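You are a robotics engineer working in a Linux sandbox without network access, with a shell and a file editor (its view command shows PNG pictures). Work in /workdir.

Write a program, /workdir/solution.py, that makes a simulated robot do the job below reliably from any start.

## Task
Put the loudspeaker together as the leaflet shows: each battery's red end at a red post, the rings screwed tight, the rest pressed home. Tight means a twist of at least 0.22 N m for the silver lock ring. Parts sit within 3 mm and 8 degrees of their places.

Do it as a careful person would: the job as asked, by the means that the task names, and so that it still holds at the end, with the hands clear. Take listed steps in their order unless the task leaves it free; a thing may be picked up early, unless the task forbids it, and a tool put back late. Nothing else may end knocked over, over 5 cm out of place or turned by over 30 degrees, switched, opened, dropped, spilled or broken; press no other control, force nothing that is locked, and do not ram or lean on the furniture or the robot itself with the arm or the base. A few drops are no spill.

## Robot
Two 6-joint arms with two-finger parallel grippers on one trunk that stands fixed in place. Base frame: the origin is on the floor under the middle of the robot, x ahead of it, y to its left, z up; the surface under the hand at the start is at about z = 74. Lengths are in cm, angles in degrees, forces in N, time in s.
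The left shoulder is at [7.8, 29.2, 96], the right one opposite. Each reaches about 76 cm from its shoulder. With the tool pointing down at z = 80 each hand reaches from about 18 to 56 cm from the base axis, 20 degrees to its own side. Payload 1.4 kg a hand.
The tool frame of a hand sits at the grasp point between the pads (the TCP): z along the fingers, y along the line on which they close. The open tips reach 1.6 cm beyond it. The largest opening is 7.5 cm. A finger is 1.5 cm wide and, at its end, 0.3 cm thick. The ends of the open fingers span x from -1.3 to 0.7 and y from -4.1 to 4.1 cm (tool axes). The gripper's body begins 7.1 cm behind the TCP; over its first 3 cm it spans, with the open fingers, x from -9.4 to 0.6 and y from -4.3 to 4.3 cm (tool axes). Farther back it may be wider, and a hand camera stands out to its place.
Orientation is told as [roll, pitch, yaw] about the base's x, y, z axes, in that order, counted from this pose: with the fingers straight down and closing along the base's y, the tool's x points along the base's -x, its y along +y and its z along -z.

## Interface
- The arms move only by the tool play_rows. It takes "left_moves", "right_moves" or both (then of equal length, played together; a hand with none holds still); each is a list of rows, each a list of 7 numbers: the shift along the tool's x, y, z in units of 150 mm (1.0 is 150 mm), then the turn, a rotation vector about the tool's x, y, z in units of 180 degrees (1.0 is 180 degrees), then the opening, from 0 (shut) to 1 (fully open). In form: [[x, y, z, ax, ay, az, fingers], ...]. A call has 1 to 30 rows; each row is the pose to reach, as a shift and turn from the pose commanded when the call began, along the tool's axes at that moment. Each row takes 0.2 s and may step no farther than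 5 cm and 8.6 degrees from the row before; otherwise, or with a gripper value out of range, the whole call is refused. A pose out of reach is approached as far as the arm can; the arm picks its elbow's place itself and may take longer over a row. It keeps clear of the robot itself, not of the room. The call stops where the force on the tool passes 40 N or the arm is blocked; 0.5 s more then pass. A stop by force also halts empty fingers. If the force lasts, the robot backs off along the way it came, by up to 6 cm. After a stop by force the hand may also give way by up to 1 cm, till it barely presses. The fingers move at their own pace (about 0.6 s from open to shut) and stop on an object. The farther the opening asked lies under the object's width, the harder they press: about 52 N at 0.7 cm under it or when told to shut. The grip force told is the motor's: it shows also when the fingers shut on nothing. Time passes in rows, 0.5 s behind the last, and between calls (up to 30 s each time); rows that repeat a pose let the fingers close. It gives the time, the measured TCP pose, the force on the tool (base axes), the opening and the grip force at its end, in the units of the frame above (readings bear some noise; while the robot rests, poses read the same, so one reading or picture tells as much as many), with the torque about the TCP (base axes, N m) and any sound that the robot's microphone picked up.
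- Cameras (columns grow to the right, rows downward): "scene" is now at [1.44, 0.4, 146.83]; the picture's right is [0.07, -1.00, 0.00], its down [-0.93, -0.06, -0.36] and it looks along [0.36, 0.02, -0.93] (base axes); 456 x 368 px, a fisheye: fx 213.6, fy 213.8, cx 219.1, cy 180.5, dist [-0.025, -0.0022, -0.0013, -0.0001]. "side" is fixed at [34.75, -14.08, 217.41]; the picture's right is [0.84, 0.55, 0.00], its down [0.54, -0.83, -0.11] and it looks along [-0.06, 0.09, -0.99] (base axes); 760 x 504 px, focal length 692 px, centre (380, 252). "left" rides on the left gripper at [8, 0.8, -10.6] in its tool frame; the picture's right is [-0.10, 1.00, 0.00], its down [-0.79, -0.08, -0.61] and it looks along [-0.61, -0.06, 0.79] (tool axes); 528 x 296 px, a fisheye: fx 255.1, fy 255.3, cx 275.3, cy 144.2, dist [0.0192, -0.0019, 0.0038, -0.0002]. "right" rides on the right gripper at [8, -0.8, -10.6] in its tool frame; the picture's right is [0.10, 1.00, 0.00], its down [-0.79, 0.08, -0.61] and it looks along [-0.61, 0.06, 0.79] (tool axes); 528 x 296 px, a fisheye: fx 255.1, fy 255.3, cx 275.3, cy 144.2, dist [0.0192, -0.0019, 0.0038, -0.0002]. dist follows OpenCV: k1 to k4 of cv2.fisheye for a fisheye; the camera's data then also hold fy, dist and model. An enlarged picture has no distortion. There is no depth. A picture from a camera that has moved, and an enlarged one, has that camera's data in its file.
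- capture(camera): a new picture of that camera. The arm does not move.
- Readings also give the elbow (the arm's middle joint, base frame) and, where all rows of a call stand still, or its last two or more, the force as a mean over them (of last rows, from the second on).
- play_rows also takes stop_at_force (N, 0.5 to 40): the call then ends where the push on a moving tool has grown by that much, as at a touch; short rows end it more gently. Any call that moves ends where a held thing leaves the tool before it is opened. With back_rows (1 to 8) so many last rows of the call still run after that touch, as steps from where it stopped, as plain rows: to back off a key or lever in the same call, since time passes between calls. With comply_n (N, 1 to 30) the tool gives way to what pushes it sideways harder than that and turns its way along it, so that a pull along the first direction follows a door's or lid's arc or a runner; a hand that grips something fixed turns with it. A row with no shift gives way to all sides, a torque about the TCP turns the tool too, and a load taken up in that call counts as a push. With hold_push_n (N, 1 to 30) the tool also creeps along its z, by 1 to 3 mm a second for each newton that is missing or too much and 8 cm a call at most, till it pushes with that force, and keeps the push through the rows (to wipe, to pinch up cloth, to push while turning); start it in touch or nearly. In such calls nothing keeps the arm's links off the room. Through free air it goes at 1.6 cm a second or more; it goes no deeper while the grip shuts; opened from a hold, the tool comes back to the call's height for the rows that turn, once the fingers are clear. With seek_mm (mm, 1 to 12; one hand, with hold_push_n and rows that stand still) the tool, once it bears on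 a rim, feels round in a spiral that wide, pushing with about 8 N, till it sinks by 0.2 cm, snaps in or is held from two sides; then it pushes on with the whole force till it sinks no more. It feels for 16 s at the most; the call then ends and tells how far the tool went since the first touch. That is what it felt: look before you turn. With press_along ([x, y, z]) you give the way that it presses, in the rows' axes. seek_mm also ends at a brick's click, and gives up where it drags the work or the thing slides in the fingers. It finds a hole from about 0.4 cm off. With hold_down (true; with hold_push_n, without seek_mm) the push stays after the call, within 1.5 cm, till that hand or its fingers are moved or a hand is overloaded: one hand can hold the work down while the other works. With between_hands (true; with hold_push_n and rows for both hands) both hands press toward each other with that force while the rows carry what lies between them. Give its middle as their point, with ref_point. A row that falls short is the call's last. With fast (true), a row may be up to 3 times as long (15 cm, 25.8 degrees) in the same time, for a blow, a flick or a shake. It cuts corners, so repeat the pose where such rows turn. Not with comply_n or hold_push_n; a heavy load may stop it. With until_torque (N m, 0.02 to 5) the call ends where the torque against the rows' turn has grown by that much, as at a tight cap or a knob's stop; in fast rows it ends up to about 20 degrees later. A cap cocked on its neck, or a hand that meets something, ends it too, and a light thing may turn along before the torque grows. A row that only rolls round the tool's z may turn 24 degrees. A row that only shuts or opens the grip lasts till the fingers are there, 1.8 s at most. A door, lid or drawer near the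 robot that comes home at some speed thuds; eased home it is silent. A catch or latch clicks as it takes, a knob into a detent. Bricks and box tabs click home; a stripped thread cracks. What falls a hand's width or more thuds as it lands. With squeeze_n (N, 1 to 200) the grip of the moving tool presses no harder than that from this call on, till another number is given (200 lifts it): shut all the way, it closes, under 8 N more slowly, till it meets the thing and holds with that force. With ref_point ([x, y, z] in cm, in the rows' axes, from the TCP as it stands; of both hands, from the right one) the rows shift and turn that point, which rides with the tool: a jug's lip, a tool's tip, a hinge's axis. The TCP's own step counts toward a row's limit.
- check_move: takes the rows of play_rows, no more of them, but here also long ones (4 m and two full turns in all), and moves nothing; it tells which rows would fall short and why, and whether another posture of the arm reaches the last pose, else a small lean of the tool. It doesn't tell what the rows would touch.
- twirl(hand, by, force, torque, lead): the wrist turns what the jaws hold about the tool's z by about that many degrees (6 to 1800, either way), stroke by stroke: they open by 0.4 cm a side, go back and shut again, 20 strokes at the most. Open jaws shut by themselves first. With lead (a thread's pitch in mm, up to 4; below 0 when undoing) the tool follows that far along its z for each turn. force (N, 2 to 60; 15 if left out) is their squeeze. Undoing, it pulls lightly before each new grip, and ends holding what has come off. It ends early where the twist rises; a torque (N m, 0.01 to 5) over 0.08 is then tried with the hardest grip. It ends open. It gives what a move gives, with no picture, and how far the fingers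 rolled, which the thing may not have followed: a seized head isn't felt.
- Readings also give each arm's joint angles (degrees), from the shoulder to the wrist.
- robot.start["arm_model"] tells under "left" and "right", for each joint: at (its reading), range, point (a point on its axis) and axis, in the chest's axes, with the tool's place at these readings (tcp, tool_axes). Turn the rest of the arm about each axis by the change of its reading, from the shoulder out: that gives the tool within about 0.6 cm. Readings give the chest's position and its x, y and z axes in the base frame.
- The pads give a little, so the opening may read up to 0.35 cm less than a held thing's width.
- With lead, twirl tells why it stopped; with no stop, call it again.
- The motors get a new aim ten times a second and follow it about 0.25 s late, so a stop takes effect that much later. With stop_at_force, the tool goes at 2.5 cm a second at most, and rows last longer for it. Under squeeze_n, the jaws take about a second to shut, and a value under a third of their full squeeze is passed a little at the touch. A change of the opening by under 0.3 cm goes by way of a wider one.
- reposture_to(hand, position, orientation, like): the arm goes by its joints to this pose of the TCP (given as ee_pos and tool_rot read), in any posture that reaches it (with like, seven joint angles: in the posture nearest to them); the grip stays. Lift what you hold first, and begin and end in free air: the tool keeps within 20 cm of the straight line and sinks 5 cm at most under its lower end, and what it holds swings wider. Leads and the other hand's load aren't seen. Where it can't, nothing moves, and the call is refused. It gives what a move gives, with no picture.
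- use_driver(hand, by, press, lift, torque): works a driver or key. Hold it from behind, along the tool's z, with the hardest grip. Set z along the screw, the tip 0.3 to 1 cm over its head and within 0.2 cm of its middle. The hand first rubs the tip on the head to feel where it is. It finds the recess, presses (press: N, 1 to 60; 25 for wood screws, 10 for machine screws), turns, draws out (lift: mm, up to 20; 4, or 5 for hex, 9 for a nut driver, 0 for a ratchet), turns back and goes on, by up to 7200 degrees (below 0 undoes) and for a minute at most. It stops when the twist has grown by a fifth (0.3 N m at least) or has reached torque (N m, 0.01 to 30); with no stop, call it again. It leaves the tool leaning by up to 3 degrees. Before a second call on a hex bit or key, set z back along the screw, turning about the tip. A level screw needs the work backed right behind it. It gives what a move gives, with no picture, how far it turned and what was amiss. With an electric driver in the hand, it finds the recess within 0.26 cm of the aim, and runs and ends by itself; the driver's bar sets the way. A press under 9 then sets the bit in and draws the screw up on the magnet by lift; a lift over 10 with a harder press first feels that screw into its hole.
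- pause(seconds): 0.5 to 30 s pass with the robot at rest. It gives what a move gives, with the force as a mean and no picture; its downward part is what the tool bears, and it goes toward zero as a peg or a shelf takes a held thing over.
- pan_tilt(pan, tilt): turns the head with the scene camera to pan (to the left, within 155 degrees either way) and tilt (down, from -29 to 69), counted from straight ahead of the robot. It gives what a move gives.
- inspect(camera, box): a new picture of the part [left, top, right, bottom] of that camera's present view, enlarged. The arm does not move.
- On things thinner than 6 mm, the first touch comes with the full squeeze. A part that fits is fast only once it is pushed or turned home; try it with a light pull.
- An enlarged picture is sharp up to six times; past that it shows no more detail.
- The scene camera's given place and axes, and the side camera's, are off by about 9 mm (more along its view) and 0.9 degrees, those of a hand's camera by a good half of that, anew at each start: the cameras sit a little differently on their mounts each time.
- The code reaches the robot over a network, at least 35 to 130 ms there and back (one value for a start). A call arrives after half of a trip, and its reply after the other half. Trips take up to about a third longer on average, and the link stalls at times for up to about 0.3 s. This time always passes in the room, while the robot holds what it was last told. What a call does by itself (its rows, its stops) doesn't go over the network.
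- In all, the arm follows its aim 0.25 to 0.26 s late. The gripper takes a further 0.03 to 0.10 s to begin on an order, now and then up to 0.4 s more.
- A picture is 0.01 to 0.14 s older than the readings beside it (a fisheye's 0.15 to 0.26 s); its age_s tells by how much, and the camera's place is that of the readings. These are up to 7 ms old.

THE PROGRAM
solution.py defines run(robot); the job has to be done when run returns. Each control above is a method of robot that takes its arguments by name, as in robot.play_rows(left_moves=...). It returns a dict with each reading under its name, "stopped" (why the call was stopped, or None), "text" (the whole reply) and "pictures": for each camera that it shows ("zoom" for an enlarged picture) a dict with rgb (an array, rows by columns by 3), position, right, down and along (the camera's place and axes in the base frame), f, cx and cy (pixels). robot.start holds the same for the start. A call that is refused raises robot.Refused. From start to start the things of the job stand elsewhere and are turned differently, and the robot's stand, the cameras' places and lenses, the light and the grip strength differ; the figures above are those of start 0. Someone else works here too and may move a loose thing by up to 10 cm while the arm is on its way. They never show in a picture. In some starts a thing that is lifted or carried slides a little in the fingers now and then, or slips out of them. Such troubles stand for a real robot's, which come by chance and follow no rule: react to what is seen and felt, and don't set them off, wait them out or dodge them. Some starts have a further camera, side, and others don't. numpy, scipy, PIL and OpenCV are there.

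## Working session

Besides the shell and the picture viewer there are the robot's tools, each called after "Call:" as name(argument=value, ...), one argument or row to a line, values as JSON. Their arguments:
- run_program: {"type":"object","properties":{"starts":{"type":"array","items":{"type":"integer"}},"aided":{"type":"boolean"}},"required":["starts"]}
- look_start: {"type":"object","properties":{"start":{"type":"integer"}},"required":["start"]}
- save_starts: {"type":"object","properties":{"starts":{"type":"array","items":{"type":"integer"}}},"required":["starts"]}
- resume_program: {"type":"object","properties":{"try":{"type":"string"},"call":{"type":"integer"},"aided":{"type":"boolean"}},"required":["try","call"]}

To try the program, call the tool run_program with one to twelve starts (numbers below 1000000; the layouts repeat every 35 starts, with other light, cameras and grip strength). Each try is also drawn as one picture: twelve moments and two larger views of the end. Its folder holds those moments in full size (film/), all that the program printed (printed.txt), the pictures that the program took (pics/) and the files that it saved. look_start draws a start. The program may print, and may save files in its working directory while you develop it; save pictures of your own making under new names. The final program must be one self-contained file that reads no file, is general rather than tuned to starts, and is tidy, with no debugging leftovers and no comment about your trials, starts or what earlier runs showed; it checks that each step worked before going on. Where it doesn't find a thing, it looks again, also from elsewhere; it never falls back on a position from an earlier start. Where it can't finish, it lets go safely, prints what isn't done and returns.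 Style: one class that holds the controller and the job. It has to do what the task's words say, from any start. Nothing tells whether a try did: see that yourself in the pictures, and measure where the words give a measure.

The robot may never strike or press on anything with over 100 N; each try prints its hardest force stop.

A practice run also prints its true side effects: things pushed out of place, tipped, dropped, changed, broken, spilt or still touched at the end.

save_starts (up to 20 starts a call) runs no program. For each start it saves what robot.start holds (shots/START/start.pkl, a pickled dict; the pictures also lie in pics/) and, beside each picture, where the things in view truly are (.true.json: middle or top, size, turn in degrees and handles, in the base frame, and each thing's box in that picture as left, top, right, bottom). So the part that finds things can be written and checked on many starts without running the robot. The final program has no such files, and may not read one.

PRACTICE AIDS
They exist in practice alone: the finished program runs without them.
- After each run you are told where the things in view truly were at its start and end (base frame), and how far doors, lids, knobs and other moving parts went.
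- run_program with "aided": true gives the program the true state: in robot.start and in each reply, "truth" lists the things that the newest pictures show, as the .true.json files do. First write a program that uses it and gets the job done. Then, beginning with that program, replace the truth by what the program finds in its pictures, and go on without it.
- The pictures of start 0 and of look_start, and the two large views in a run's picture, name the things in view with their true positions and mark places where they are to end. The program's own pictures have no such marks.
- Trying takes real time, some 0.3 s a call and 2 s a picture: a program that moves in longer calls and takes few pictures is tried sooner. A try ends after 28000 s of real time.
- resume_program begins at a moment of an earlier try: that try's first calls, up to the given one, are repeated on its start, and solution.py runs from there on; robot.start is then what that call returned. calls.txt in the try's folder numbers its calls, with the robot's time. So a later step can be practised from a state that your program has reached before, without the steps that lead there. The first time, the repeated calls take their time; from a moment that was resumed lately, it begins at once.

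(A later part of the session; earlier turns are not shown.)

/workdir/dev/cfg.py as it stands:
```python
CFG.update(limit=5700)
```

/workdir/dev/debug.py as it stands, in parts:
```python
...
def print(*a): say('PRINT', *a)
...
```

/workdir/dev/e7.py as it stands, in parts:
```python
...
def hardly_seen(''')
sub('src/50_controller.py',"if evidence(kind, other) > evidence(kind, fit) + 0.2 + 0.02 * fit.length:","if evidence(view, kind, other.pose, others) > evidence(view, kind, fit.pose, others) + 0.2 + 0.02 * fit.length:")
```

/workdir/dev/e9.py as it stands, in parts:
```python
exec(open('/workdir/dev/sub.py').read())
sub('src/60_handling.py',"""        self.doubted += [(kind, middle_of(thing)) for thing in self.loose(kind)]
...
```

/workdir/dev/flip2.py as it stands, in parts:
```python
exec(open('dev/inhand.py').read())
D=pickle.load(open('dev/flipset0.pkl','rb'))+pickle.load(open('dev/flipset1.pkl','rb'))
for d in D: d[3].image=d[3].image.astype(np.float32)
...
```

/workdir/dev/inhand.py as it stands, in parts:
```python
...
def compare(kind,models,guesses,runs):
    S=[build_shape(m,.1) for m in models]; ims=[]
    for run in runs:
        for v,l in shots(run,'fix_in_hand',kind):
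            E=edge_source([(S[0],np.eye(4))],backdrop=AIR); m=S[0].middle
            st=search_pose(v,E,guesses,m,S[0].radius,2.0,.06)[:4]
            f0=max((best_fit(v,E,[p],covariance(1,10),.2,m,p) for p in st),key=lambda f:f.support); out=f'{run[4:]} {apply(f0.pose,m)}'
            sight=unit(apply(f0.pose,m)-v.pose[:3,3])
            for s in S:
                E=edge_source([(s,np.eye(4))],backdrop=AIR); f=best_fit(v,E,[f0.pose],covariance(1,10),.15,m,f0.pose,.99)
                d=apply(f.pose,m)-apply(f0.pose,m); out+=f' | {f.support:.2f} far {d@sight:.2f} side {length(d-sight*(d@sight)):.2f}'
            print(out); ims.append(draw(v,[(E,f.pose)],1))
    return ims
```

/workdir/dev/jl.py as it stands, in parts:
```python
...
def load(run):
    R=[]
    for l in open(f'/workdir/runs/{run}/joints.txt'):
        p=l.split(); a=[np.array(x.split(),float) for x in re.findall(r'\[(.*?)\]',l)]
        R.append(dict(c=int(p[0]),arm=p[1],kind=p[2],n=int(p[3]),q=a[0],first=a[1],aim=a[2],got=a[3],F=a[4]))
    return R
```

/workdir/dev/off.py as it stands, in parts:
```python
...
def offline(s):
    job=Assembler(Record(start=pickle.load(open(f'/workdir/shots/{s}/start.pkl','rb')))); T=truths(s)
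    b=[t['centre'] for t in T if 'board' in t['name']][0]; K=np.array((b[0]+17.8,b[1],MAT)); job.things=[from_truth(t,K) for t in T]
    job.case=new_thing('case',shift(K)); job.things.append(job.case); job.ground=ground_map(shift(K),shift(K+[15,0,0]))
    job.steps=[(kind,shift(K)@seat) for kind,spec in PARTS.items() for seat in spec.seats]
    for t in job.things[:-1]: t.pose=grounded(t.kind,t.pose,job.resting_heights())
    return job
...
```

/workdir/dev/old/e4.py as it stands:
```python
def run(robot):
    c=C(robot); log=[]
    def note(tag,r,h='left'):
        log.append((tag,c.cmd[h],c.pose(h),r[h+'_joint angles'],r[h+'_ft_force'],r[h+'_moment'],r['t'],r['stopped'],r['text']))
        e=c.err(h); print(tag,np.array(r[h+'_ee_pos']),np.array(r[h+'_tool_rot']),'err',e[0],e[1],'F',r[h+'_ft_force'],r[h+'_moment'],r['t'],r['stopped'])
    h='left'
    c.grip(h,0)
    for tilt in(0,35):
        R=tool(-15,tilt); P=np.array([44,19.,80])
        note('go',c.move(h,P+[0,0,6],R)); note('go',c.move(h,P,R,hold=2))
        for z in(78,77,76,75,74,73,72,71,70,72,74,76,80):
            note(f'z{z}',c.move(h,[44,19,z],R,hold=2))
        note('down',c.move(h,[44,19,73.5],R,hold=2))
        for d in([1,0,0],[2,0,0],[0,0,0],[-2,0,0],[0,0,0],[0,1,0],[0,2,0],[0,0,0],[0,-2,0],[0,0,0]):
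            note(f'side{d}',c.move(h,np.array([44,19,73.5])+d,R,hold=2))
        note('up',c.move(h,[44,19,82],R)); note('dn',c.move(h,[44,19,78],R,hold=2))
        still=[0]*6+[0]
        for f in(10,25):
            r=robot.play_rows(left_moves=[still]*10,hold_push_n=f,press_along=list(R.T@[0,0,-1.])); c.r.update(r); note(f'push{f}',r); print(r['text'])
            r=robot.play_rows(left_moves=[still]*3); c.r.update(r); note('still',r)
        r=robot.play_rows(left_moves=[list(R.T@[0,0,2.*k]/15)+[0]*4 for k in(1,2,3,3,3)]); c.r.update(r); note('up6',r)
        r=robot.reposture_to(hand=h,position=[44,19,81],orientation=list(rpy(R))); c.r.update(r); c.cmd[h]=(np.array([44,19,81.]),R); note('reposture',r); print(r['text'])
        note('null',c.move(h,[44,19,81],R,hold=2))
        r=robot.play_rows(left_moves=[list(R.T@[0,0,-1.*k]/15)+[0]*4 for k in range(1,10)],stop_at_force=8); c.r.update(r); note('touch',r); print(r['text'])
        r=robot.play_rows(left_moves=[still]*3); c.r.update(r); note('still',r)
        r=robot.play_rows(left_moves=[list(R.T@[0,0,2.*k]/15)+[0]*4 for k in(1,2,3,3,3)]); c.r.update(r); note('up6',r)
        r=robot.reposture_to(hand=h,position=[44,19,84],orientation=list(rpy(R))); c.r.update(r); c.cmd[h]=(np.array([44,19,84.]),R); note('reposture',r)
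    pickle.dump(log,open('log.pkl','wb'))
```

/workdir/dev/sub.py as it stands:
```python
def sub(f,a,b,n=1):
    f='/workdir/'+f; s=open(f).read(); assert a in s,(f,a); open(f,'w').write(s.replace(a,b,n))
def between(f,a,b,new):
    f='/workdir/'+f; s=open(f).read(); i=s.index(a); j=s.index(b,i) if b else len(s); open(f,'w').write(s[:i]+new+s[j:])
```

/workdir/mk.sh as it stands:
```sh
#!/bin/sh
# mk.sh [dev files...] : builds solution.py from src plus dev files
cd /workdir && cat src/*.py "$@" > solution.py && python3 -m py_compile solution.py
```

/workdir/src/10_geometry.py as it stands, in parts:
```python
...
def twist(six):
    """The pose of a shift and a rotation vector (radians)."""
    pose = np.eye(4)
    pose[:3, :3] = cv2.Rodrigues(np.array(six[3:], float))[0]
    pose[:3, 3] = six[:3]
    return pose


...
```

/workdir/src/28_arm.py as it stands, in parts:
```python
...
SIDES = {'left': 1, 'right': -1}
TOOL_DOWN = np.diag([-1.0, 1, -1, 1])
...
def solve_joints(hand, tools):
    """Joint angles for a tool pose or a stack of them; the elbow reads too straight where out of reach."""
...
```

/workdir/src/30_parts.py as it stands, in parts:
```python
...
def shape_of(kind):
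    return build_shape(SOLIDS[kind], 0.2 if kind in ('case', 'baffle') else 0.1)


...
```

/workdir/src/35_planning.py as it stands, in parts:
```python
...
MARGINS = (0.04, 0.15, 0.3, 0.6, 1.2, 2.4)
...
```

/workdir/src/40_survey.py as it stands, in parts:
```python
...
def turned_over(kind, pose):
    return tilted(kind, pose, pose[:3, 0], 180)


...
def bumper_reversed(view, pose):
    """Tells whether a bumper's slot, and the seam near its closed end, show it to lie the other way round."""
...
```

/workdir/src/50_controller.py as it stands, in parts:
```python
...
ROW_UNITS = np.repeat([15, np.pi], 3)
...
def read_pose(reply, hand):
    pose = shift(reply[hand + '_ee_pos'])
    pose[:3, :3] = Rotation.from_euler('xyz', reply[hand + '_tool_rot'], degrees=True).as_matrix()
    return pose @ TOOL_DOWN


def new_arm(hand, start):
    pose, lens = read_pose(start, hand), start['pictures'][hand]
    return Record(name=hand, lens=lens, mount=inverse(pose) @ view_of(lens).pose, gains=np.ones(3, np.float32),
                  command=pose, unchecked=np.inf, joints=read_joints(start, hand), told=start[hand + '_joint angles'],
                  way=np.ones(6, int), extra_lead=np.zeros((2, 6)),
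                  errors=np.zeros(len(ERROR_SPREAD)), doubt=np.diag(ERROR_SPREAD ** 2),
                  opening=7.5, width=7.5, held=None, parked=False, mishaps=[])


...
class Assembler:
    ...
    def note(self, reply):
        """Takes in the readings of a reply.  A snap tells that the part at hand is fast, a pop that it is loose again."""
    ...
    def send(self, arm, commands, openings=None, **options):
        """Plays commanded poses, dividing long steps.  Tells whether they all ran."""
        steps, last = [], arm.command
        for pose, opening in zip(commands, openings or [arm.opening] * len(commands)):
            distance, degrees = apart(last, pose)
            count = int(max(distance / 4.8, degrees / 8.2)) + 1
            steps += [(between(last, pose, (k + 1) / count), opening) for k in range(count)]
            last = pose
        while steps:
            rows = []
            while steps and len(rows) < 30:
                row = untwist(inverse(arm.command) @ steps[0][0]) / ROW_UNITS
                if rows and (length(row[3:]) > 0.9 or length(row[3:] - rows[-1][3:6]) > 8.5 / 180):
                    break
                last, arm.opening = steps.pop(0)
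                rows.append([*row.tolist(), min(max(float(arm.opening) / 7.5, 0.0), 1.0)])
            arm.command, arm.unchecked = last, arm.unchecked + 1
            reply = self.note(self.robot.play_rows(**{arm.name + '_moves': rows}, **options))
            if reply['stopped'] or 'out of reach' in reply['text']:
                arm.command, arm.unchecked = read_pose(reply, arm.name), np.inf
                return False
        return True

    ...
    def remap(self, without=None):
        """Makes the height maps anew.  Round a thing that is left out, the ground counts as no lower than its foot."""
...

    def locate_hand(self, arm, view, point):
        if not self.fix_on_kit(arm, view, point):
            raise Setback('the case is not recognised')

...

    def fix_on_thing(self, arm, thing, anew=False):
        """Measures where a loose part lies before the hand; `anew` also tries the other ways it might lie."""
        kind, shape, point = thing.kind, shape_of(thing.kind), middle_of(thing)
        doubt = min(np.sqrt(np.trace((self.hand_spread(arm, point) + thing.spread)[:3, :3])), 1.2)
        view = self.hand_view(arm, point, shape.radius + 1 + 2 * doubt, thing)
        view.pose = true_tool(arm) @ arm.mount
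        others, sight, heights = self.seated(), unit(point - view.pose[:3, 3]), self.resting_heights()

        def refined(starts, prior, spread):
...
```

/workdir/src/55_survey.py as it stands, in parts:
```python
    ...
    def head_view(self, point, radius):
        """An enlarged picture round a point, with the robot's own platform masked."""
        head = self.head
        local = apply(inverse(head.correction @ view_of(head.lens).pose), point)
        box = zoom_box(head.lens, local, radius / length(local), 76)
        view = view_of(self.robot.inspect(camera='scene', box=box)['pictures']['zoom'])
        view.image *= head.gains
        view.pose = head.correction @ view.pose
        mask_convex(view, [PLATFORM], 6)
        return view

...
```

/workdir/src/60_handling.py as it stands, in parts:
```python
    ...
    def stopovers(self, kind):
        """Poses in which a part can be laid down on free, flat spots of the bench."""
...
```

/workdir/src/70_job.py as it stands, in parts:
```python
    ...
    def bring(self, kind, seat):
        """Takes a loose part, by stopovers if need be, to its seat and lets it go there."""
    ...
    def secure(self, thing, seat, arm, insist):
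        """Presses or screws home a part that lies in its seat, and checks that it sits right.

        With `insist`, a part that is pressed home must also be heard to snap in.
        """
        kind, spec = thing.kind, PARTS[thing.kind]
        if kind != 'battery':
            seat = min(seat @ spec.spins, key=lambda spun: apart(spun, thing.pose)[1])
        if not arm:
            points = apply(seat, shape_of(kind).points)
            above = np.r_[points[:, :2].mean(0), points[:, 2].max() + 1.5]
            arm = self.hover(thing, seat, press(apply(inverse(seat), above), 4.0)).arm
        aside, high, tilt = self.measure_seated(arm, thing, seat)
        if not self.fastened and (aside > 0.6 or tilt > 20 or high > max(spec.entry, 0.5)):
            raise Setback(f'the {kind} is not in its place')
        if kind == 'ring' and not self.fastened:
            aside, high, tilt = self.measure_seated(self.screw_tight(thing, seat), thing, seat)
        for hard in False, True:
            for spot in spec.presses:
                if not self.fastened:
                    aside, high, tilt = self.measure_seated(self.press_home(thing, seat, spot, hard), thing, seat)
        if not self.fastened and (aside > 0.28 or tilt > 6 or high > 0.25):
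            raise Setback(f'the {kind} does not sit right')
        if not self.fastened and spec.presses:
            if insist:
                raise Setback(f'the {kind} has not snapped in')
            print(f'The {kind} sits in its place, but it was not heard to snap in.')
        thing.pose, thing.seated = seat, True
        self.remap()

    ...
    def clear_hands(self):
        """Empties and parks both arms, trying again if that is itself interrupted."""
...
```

```bash
cd /workdir; ls runs/020_start2; cat runs/020_start2/log.txt | cut -c1-400 | head -30; cat runs/020_start2/printed.txt | head; cat /tmp/s1.txt; tail -3 runs/020_start2/calls.txt | cut -c1-200; sed -n 554,557p runs/019_start2/calls.txt | cut -c1-200
```

```text
calls.txt
film
film.png
joints.txt
log.txt
pics
printed.txt
solution.py
[556 0s] --- try hard
[556 0s] press_plan left 0.5 lean 25 roll 0 yaw -50
[556 0s] press_plan right 5.2 lean 50 roll 0 yaw 40
[556 0s] PRINT time limit
[556 0s] END real 2240 cpu 4
== 19 case [0.24 1.43 0.01] leaflet [11.3  1. ] -2 [0.92 0.95 1.06] t 5 90 found 16
   tweeter BAD d 0.36 tilt 58/70 merit 0.75 sup 0.85 col 0.93
   false: [('tube', 0.62, 25, 24, 0)]
== 7 case [ 0.87  0.38 -0.  ] leaflet [16.  -4.9] 9 [0.94 0.94 0.98] t 3 107 found 16
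   grille BAD d 0.88 tilt 14/22 merit 0.76 sup 0.87 col 0.88
   grille BAD d 1.03 tilt 17/21 merit 0.74 sup 0.89 col 0.87
  MISSING white bass tube [-0.3 19.8  1.1] 0 [(0.65, 0, 20, 1), (0.71, -22, 29, 0), (0.38, 13, 14, 2), (0.46, 19, -24, 3), (0.36, -14, -29, 1), (0.49, -18, 7, 1), (0.44, -18, 8, 1), (0.6, -22, 12, 0), (0.45, -18, 9, 1), (0.38, -18, 9, 1)]
   false: [('tube', 0.65, 0, 20, 1), ('tube', 0.71, -22, 29, 0), ('tube', 0.6, -22, 12, 0)]
== 5 case [-0.53 -0.03  0.01] leaflet [15.5  4.9] 9 [1.15 1.13 1.27] t 3 85 found 16
== 10 case [-1.63  0.1   0.  ] leaflet [13.4 -2. ] -2 [0.96 0.96 0.99] t 3 64 found 16
== 4 case [ 0.11 -0.23 -0.  ] leaflet [14.5 -8. ] 1 [0.92 0.92 0.93] t 4 70 found 16
== 13 case [ 2.02 -1.06 -0.  ] leaflet [13.8 -0. ] -2 [1.08 1.08 1.14] t 5 90 found 16
   grille BAD d 0.51 tilt 2/0 merit 0.61 sup 0.73 col 0.88
== 11 case [ 0.38  1.8  -0.  ] leaflet [16.6  3. ] -2 [1.19 1.18 1.23] t 4 98 found 16
   woofer BAD d 0.70 tilt 56/0 merit 0.60 sup 0.76 col 0.81
== 15 case [ 0.26  1.08 -0.01] leaflet [13.7 -5.9] 9 [1.02 1.06 1.16] t 3 91 found 16
   grille BAD d 0.54 tilt 1/0 merit 0.63 sup 0.66 col 0.99
== 18 case [-1.2   1.2   0.01] leaflet [16.8 -4.9] 10 [0.95 0.89 0.87] t 3 73 found 16
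   bumper BAD d 0.22 tilt 10/0 merit 0.82 sup 0.83 col 0.97
== 6 case [-0.01 -1.02 -0.01] leaflet [14.8  9. ] -3 [0.9  0.87 0.91] t 3 69 found 16
   tube BAD d 1.47 tilt 0/0 merit 0.70 sup 0.73 col 0.94
554 1169.8 s play_rows
555 1169.9 s inspect
556 1173.8 s inspect
554 1163.8 s play_rows
555 1163.9 s inspect
556 1167.8 s inspect
557 1170.6 s reposture_to
```

```bash
cd /workdir; cat > dev/mock.py <<'E'
"""Smoke test: ideal kinematic robot, recorded picture for every look."""
exec(open('dev/inhand.py').read())
import traceback
D=pickle.load(open('dev/flipset0.pkl','rb'))+pickle.load(open('dev/flipset1.pkl','rb'))
for d in D: d[3].image=d[3].image.astype(np.float32)
if 'flip' in sys.argv:
    n=collections=0; bad=[]
    for run,c,tt,v,pose,sup in D:
        if sup>.6:
            a,b=bumper_reversed(v,pose),bumper_reversed(v,turned_over('bumper',pose))
            if a==b or (tt in('0','180') and a!=(tt=='180')): bad.append((run[1:],c,tt,round(sup,2),bool(a),bool(b)))
    print(len(D),bad); sys.exit()
class Mock:
    class Refused(Exception): pass
    def __init__(s,job): s.job=job; s.pose={a.name:a.command for a in job.arms}; s.w={a.name:7.5 for a in job.arms}; s.t=0; s.heard=None; s.grip=0; s.n=0
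    def reply(s):
        r=dict(t=s.t,stopped=None,text='',heard=s.heard); s.heard=None
        for h,p in s.pose.items():
            j=solve_joints(h,p); sd=SIDES[h]
            r[h+'_ee_pos']=p[:3,3]; r[h+'_tool_rot']=Rotation.from_matrix((p@TOOL_DOWN)[:3,:3]).as_euler('xyz',degrees=True); r[h+'_width']=s.w[h]
            r[h+'_joint angles']=[-sd*j[0],j[1],0,j[2]+90,j[3]+90,sd*j[4]+90,sd*j[5]]
        return r
    def play_rows(s,**k):
        h='left' if 'left_moves' in k else 'right'; rows=np.array(k[h+'_moves']); assert len(rows)<=30 and np.isfinite(rows).all()
        st=np.diff(np.vstack([np.zeros(7),rows]),axis=0); assert np.linalg.norm(st[:,:3],axis=1).max()*15<=5 and np.linalg.norm(st[:,3:6],axis=1).max()*180<=8.61
        s.pose[h]=s.pose[h]@twist(rows[-1,:6]*ROW_UNITS); s.w[h]=max(rows[-1,6]*7.5,s.grip); s.t+=.2*len(rows)+.5; s.n+=1
        return s.reply()
    def reposture_to(s,**k): return s.reply()
    def inspect(s,**k):
        v=D[s.n%len(D)][3]; p=v.pose
        return {'pictures':{'zoom':dict(rgb=v.image,f=v.f,cx=v.centre[0],cy=v.centre[1],position=p[:3,3],right=p[:3,0],down=p[:3,1],along=p[:3,2])}}
job=offline(int(sys.argv[1])); R=job.robot=Mock(job); job.note(R.reply()); job.remap()
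for name in 'fix_on_thing','fix_in_hand','observe','locate_hand':
    def wrapper(self,*a,_f=getattr(Assembler,name),_n=name,**k):
        arm=a[0]; keep=arm.errors.copy(),arm.doubt.copy(),[(t,t.pose,t.grip,t.spread) for t in self.things]
        if _n not in seen or len(seen)<40:
            seen.append(_n)
            try: _f(self,*a,**k)
            except Setback: pass
        arm.errors,arm.doubt=keep[:2]; self.doubted=[]
        for t,p,g,s in keep[2]: t.pose,t.grip,t.spread=p,g,s
    setattr(Assembler,name,wrapper)
seen=[]
_p=Assembler.pinch
def pinch(self,arm,w,rough): R.grip=w; return _p(self,arm,w,rough)
Assembler.pinch=pinch
_r=Assembler.release
def release(self,arm): R.grip=0; _r(self,arm)
Assembler.release=release
_m=Assembler.measure_seated
def ms(self,arm,thing,seat):
    things=self.things
    try: _m(self,arm,thing,seat)
    except Setback: pass
    self.things=things; thing.pose=seat; return 0,0,0
Assembler.measure_seated=ms
_b=Assembler.bear
def bear(self,arm,goal,point,force,*a):
    h=_b(self,arm,goal,point,force,*a); return max(h,.1)
Assembler.bear=bear
Assembler.survey=lambda s,k: None
Assembler.screw_tight=lambda s,r,seat: (setattr(s,'fastened',True),s.arms[0])[1]
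for kind,seat in job.steps:
    t=time.time()
    try:
        job.fastened=False; th,arm=job.bring(kind,seat); job.secure(th,seat,arm,False); print(kind,R.n,round(R.t),round(time.time()-t))
    except Setback as e:
        print(kind,'setback',e); job.clear_hands()
E
export OMP_NUM_THREADS=1 OPENBLAS_NUM_THREADS=1; (timeout 400 python3 dev/mock.py 2 > /tmp/m2 2>&1 &  python3 dev/mock.py 0 flip; timeout 400 python3 dev/mock.py 3 >/tmp/m3 2>&1; wait); grep -v "was not heard" /tmp/m2 | tr '\n' ';'; echo; grep -v "was not heard" /tmp/m3 | tr '\n' ';'
```

```text
119 [('17_start16', '[1264', '90', 0.83, False, False), ('17_start5', '[1018', '90', 0.83, False, False), ('17_start5', '[1142', '180', 0.72, False, True), ('17_start8', '[1373', '14', 0.7, False, False), ('19_start14', '[941', '90', 0.81, False, False), ('17_start16', '[1235', '90', 0.81, False, False), ('17_start16', '[1261', '90', 0.82, False, False), ('17_start5', '[1021', '90', 0.93, False, False), ('19_start14', '[913', '90', 0.62, False, False), ('19_start14', '[1065', '180', 0.65, False, False), ('19_start4', '[1016', '90', 0.7, False, False)]
battery 39 69 26;battery 74 130 28;board setback the board does not go in;baffle setback the baffle does not go in;Traceback (most recent call last):;  File "/workdir/dev/mock.py", line 66, in <module>;    job.fastened=False; th,arm=job.bring(kind,seat); job.secure(th,seat,arm,False); print(kind,R.n,round(R.t),round(time.time()-t));                               ~~~~~~~~~^^^^^^^^^^^;  File "solution.py", line 2480, in bring;    self.insert(plan.arm, seat, plan.place);    ~~~~~~~~~~~^^^^^^^^^^^^^^^^^^^^^^^^^^^^;  File "solution.py", line 2298, in insert;    raise Setback(f'the {thing.kind} does not go in');Setback: the baffle does not go in;;During handling of the above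 exception, another exception occurred:;;Traceback (most recent call last):;  File "/workdir/dev/mock.py", line 68, in <module>;    print(kind,'setback',e); job.clear_hands();                             ~~~~~~~~~~~~~~~^^;  File "solution.py", line 2543, in clear_hands;    self.let_go(arm);    ~~~~~~~~~~~^^^^^;  File "solution.py", line 2536, in let_go;    self.lay_down(arm);    ~~~~~~~~~~~~~^^^^^;  File "solution.py", line 2205, in lay_down;    _, costs, poses = self.stopover_ways(arm, thing, stopovers, self.present_grasp(arm));                      ~~~~~~~~~~~~~~~~~~^^^^^^^^^^^^^^^^^^^^^^^^^^^^^^^^^^^^^^^^^^^^^^^^;  File "solution.py", line 2031, in stopover_ways;    poses = poses @ (grasps.tools @ swings[:, None] @ np.linalg.inv(grasps.tools))[:, None];            ~~~~~~^~~~~~~~~~~~~~~~~~~~~~~~~~~~~~~~~~~~~~~~~~~~~~~~~~~~~~~~~~~~~~~~~~~~~~~~~;ValueError: matmul: Input operand 1 has a mismatch in its core dimension 0, with gufunc signature (n?,k),(k,m?)->(n?,m?) (size 4 is different from 0);
battery 32 51 26;battery 74 123 26;board setback the board does not go in;baffle setback the baffle does not go in;woofer setback the woofer does not go in;woofer setback the woofer does not go in;ring setback the ring does not go in;ring setback the ring does not go in;grille setback the grille does not go in;grille setback the grille does not go in;tweeter setback the tweeter does not go in;tweeter setback the tweeter does not go in;tube setback the tube does not go in;knob setback the knob does not go in;bumper setback the bumper does not go in;bumper 1540 2648 4;
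```

```bash
cd /workdir; grep -n "stopovers(" src/*.py; sed -n '/def stopovers/,/def stopover_ways/p' src/60_handling.py
```

```text
src/60_handling.py:26:    def stopovers(self, kind):
src/60_handling.py:65:        grasps, stopovers = grasps_of(thing.kind), self.stopovers(thing.kind)
src/60_handling.py:93:        stopovers, square, rough = self.stopovers(thing.kind), [], []
src/60_handling.py:228:        stopovers = self.stopovers(thing.kind)
    def stopovers(self, kind):
        """Poses in which a part can be laid down on free, flat spots of the bench."""
        shape = shape_of(kind)
        top, bottom = widened(self.maps[0], min(shape.radius, 4) + 2), -widened(-self.ground, min(shape.radius, 4) + 0.5)
        spots = PLAN_GRID[::4, ::4].reshape(-1, 3)
        spots = spots[((top - bottom)[cells_of(spots)] < 0.2) & (apply(inverse(self.case.pose), spots)[:, 0] > TABLE_EDGE + 7)]
        spots = np.unique([spots[np.linalg.norm(spots[:, :2] - aim, axis=1).argmin()] for aim in HANDY_SPOTS], axis=0)
        poses = []
        for pose in resting_poses(kind, 30):
            foot = apply(pose, shape.points)[:, 2].min()
            if foot > -2.85:
                poses += [shift(x, y, self.ground[cells_of(np.array([x, y]))] - foot) @ pose for x, y, _ in spots]
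        footprints = [cells_of(apply(pose, shape.specks)) for pose in poses]
        return np.array([pose for pose, cells in zip(poses, footprints)
                         if self.maps[4][cells].max() - self.ground[cells].min() < MARGINS[4] + 0.2])

    def stopover_ways(self, arm, thing, stopovers, grasps):
```

```bash
cd /workdir; cat > /tmp/e4.py <<'E'
exec(open('dev/sub.py').read())
f='src/60_handling.py'
sub(f,'''    def stopovers(self, kind):
        """Poses in which a part can be laid down on free, flat spots of the bench."""
        shape = shape_of(kind)
''','''    def stopovers(self, thing):
        """Poses in which a part can be laid down on free, flat spots of the bench, or else where it lay."""
        kind, shape = thing.kind, shape_of(thing.kind)
''')
sub(f,'''        return np.array([pose for pose, cells in zip(poses, footprints)
                         if self.maps[4][cells].max() - self.ground[cells].min() < MARGINS[4] + 0.2])''','''        return np.array([pose for pose, cells in zip(poses, footprints)
                         if self.maps[4][cells].max() - self.ground[cells].min() < MARGINS[4] + 0.2] or [thing.pose])''')
sub(f,'self.stopovers(thing.kind)','self.stopovers(thing)',3)
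sub('src/50_controller.py','''            arm.command, arm.unchecked = last, arm.unchecked + 1
            reply = self.note(self.robot.play_rows(**{arm.name + '_moves': rows}, **options))
''','''            try:
                reply = self.robot.play_rows(**{arm.name + '_moves': rows}, **options)
            except self.robot.Refused:
                return False
            arm.command, arm.unchecked = last, arm.unchecked + 1
            self.note(reply)
''')
E
python3 /tmp/e4.py; ./mk.sh; sed -i 's/h=_b(self,arm,goal,point,force,\*a); return max(h,.1)/h=_b(self,arm,goal,point,min(force,.01),*a[:1]); R.heard="snap" if h<.1 and "s" in sys.argv else None; return max(h,.1)/' dev/mock.py
export OMP_NUM_THREADS=1 OPENBLAS_NUM_THREADS=1; (timeout 150 python3 dev/mock.py 2 s > /tmp/m2 2>&1 &  timeout 150 python3 dev/mock.py 14 s >/tmp/m3 2>&1; wait); grep -v "was not heard" /tmp/m2 | tr '\n' ';' | cut -c1-900; echo; grep -v "was not heard" /tmp/m3 | tr '\n' ';'| cut -c1-900; ./mk.sh dev/debug.py dev/cfg.py
```

```text
battery 39 69 23;battery 74 130 27;board 99 173 7;baffle 126 213 3;woofer 144 241 3;woofer 171 290 2;ring 198 331 2;ring 227 377 2;grille 249 417 2;grille 273 458 2;tweeter 301 502 3;tweeter 336 562 3;tube 375 625 3;knob 402 664 2;bumper 436 720 2;bumper 471 775 2;

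battery 38 62 23;battery 72 121 24;board 97 161 8;baffle 124 201 3;woofer 146 240 3;woofer 205 326 2;ring 237 378 3;ring 268 428 2;grille 290 468 2;grille 320 517 2;tweeter 356 575 4;tweeter 383 621 2;tube 425 688 3;knob 454 738 2;bumper 489 794 3;bumper 540 880 8;
```

```bash
cd /workdir; cat dev/cfg.py; ls; wc -l src/*.py solution.py
```

```text
CFG.update(limit=5700)
__pycache__
dev
dumptruth.py
kin0.py
mk.sh
pics
runs
shots
solution.py
src
start0
tile.py
v.png
v2.png
   266 src/10_geometry.py
   210 src/20_vision.py
    88 src/25_gripper.py
   148 src/28_arm.py
   134 src/30_parts.py
   243 src/35_planning.py
   285 src/40_survey.py
   440 src/50_controller.py
   166 src/55_survey.py
   452 src/60_handling.py
   172 src/70_job.py
  2740 solution.py
  5344 total
```

```bash
cd /workdir; ./mk.sh dev/debug.py dev/cfg.py; python3 -c "import ast;ast.parse(open('solution.py').read());print('ok')"; cp -r src dev/old/src_021; cat dev/debug.py | head -150
```

```text
ok


# ======== development only
import time, pickle, os, traceback, zlib, base64
np.set_printoptions(precision=2, suppress=True, linewidth=250)
DBG = Record(n=0, truth=[], t=0, t0=time.time(), calls=0, cpu=time.process_time(), job=None, last={}, keep=False)
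LOGF, JLOG = open('log.txt', 'w'), open('joints.txt', 'w')
_print = print
def say(*a):
    s = ' '.join(map(str, a))
    while '  ' in s: s = s.replace('  ', ' ')
    _print(f'[{DBG.calls} {DBG.t:.0f}s]', s.replace('[ ', '[').replace(' ]', ']'), file=LOGF, flush=True)
def print(*a): say('PRINT', *a)
def deg(six): return np.r_[six[:3], np.degrees(six[3:])]
def attitude(T): return f'lean {np.degrees(np.arcsin(-T[2, 0])):.0f} roll {np.degrees(np.arcsin(T[2, 1])):.0f} yaw {wrap(heading(T[:3, 1]) - 90):.0f}'
class Spy:
    def __init__(s, robot):
        s.r = robot; s.Refused = robot.Refused; s.start = dict(robot.start)
        if 'left_ee_pos' not in s.start: s.start.update(s.pause(seconds=.5))
    def __getattr__(s, name):
        def call(**k):
            if time.time() - DBG.t0 > CFG.get('limit', 1e9): say('PRINT time limit'); raise SystemExit
            try: r = getattr(s.r, name)(**k)
            except s.Refused as e:
                DBG.calls += 1; say('  !! refused', name, str(e)[:200]); raise
            DBG.calls += 1; DBG.t = r.get('t', DBG.t)
            if 'left_ee_pos' in r: DBG.last = r
            if r.get('truth'): DBG.truth = r['truth']
            for line in r['text'].split('\n'):
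                if any(w in line for w in ('heard', 'out of reach', 'stopped')): say('  !!', line[:160])
            return r
        return call
def overlay(view, edges_at, pose, tag):
    im = (255 * (view.image[..., ::-1].clip(0, 255) / 255) ** .7).astype(np.uint8).copy()
    im[view.usable < .5] //= 2
    e = moved_edges(edges_at, pose, view.pose[:3, 3]); keep, px, n, w = project_edges(view, e)
    for u in px[::2]: cv2.circle(im, (int(u[0] * 16), int(u[1] * 16)), 8, (0, 0, 255), -1, cv2.LINE_AA, 4)
    cv2.putText(im, tag, (3, 14), 0, .5, (0, 255, 255)); return im
_fit = fit_pose; FITS = [[]]
def fit_pose(view, edges_at, *a, **k):
    r = _fit(view, edges_at, *a, **k)
    if len(FITS) > 1: FITS[-1].append((r, view, edges_at))
    return r
def watch(name, text, before=lambda *a, **k: None, picture=False):
    old = getattr(Assembler, name)
    def new(self, *a, **k):
        FITS.append([]); b = before(self, *a, **k); line = ''; out = None
        try:
            out = old(self, *a, **k)
            try: line = text(self, b, out, *a, **k)
            except Exception: line = 'LOGERR ' + traceback.format_exc()[-300:]
            return out
        except Setback as e: line = 'X'; raise
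        finally:
            fits = FITS.pop()
            if picture and fits:
                r, view, edges_at = max(fits, key=lambda f: f[0].merit); DBG.n += 1
                line = f'#{DBG.n} sup {r.support:.2f} m {r.merit:.2f}/{len(fits)} ' + line
                cv2.imwrite(f'f{DBG.n:03d}.jpg', overlay(view, edges_at, r.pose, f'{DBG.n} c{DBG.calls} {name} {r.support:.2f}'))
            if line: say(name, line)
    setattr(Assembler, name, new)
def world():
    c = DBG.job.case.pose
    return shift(round((c[0, 3] - 2.2) / 5) * 5 + 2.2, round((c[1, 3] - .2) / 5) * 5 + .2, MAT) @ inverse(c)
def truth_of(kind, near):
    c = [t for t in DBG.truth if kind in t['name']]; near = apply(world(), near)
    return min(c, key=lambda t: length(np.array(t['centre']) - near)) if c else None
def true_off(kind, near, point=None):
    t = truth_of(kind, near)
    return f"T {np.array(t['centre']) - apply(world(), near if point is None else point)} tilt {t['tilt']} yaw {t['yaw']}" if t else 'T-'
def rel(p): return apply(inverse(DBG.job.case.pose), p).round(1)
def fread(arm): return np.array(DBG.last.get(arm.name + '_ft_force')).round(0)
watch('calibrate_mount', lambda s, b, o, arm, op: f'{arm.name} {arm.mount[:3, 3]}', picture=True)
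watch('calibrate', lambda s, b, o, arm: f'{arm.name} {arm.errors[:15]} gains {arm.gains}')
watch('fix_on_kit', lambda s, b, o, arm, *a: f'{arm.name} {"" if o else "FAILED"} jump {deg(motion_between((0, 0, 1.5), b, true_tool(arm)))}', lambda s, arm, *a: true_tool(arm), True)
watch('fix_in_hand', lambda s, b, o, arm: f'{arm.held.kind} w {arm.width} change {deg(motion_between(shape_of(arm.held.kind).middle, b, arm.held.grip))}', lambda s, arm: arm.held.grip, True)
watch('fix_on_thing', lambda s, b, o, arm, t, **k: f'{t.kind} change {deg(motion_between(shape_of(t.kind).middle, b, inverse(true_tool(arm)) @ t.pose))} tilt {angle(t.pose[:3, 2], Z):.0f} {true_off(t.kind, middle_of(t))}',
      lambda s, arm, t, **k: inverse(true_tool(arm)) @ t.pose, True)
def _obs(s, b, o, arm, seat):
    t = arm.held; m = shape_of(t.kind).middle; pose = true_tool(arm) @ t.grip
    return f'OFF {deg(motion_between(m, seat, pose))} ' + true_off(t.kind, apply(pose, m), apply(seat, m))
watch('observe', _obs, picture=True)
watch('settle', lambda s, b, o, arm, goal, *a, **k: f'{o} err {deg(motion_between(a[3] if len(a) > 3 else (0, 0, 1.5), goal, true_tool(arm)))}')
watch('bear', lambda s, b, o, arm, goal, point, force, *a: f'{force:.0f}N {"SWAY" * (len(a) > 1)} h {o:.2f} off {motion_between(point, goal, true_tool(arm))[:2]} F {fread(arm)}')
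def _plan(p): return f'{p.arm.name} cost {p.cost:.1f} w {p.width} {"final" if p.final else "STOPOVER"}{" ROUGH" * p.way.grasps.rough} from {rel(middle_of(p.thing))} tilt {angle(p.thing.pose[:3, 2], Z):.0f} pick {attitude(p.thing.pose @ p.spin @ p.grasp)} place {p.place is not None and attitude(p.place @ p.grasp)}'
watch('choose', lambda s, b, o, *a: _plan(o) + f' cpu {time.process_time() - b:.0f}', lambda *a: time.process_time())
watch('pick', lambda s, b, o, plan: 'None' if o is None else _plan(o))
watch('measure_seated', lambda s, b, o, arm, t, seat: f'{t.kind} {np.array(o)} snapped {s.fastened} {true_off(t.kind, apply(seat, shape_of(t.kind).middle))}', picture=True)
watch('put_down', lambda s, b, o, arm, pose: f'done at {rel(pose[:3, 3])} tilt {angle(pose[:3, 2], Z):.0f} {attitude(true_tool(arm))}')
watch('renew_command', lambda s, b, o, arm: f'{arm.name} after {b[1]} moved {arm.joints - b[0]}' * bool(np.abs(arm.joints - b[0]).max() > .3), lambda s, arm: (arm.joints.copy(), arm.unchecked))
watch('survey', lambda s, b, o, k: f'{k} {[rel(middle_of(t)) for t in s.loose(k)]} cpu {time.process_time() - b:.0f}', lambda *a: time.process_time())
watch('press_plan', lambda s, b, o, *a: f'{o.arm.name} {o.cost:.1f} {attitude(o.tool)}')
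watch('screw_plan', lambda s, b, o, *a: f'{o.arm.name} {o.cost:.1f} n {len(o.tools)} {attitude(o.tools[0])} .. {attitude(o.tools[-1])}' if np.isfinite(o.cost) else 'inf')
def _ringT(s, arm): return true_off('ring', apply(true_tool(arm), FINGERTIP), s.case.pose[:3, 3] + [0, 0, 4.75])
watch('turn_ring', lambda s, b, o, arm, tools: f'{len(tools)} twist {o:.2f} F {fread(arm)} M {DBG.last.get(arm.name + "_moment")} ' + _ringT(s, arm))
watch('tighten', lambda s, b, o, arm, tool, c, w: f'{o} wanted {w:.2f}')
def _found(s, b, o, *a, **k):
    out = []
    for t in s.things:
        if not t.seated:
            u = truth_of(t.kind, middle_of(t)); d = length(np.array(u['centre']) - apply(world(), middle_of(t))) if u else 99
            if d > .5 or (t.kind != 'battery' and abs(u['tilt'] - angle(t.pose[:3, 2], Z)) > 8): out.append(f'WRONG {t.kind} {rel(middle_of(t))} d {d:.1f} tilt {angle(t.pose[:3, 2], Z):.0f}/{u and u["tilt"]}')
    return f'missing {[k for k in PARTS if s.missing(k)]} ' + ' | '.join(out) * bool(DBG.truth)
watch('search_bench', _found)
watch('find_case', lambda s, b, o: f'{s.case.pose[:3, 3]} yaw {heading(s.case.pose[:3, 0]):.1f} gains {s.head.gains}', picture=True)
watch('inspect_speaker', lambda s, b, o: f'{o}')
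_aim = Assembler.aim
def aim(self, arm, aims, *a, **k):
    b = arm.joints.copy()
    try: return _aim(self, arm, aims, *a, **k)
    finally: _print(DBG.calls, arm.name[0], traceback.extract_stack(limit=2)[0].name, len(aims), 'from', b, 'first', np.array(aims[0]) - b, 'aim', np.array(aims[-1]) - b, 'got', arm.joints - b, 'F', fread(arm), file=JLOG, flush=True)
Assembler.aim = aim
def dump(job, name):
    state = {k: v for k, v in vars(job).items() if k not in ('robot', 'maps')}
    open(name, 'wb').write(zlib.compress(pickle.dumps((DBG.calls, DBG.n, state))))
_fit_part = Assembler.fit_part
def fit_part(self, kind, seat):
    i = [k for k, (_, s) in enumerate(self.steps) if s is seat][0]
    dump(self, f'state{i}.pkl'); say(f'===== STEP {i} {kind} real {time.time() - DBG.t0:.0f} cpu {time.process_time() - DBG.cpu:.0f}')
    if i >= CFG.get('stop', 99): raise SystemExit
    return _fit_part(self, kind, seat)
Assembler.fit_part = fit_part
CFG = {}
def run(robot):
    spy = Spy(robot)
    try:
        if 'state' in CFG:
            job = Assembler.__new__(Assembler); DBG.calls, DBG.n, state = pickle.loads(zlib.decompress(base64.b64decode(CFG['state'])))
            vars(job).update(state); job.robot = spy; job.remap(); job.prepare = lambda: None; job.note(spy.start)
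        else: job = Assembler(spy)
        DBG.job = job
        CFG.get('main', Assembler.assemble)(job)
    except SystemExit: pass
    except Exception: say('CRASH', traceback.format_exc()); _print('CRASH')
    say(f'END real {time.time() - DBG.t0:.0f} cpu {time.process_time() - DBG.cpu:.0f}')
```

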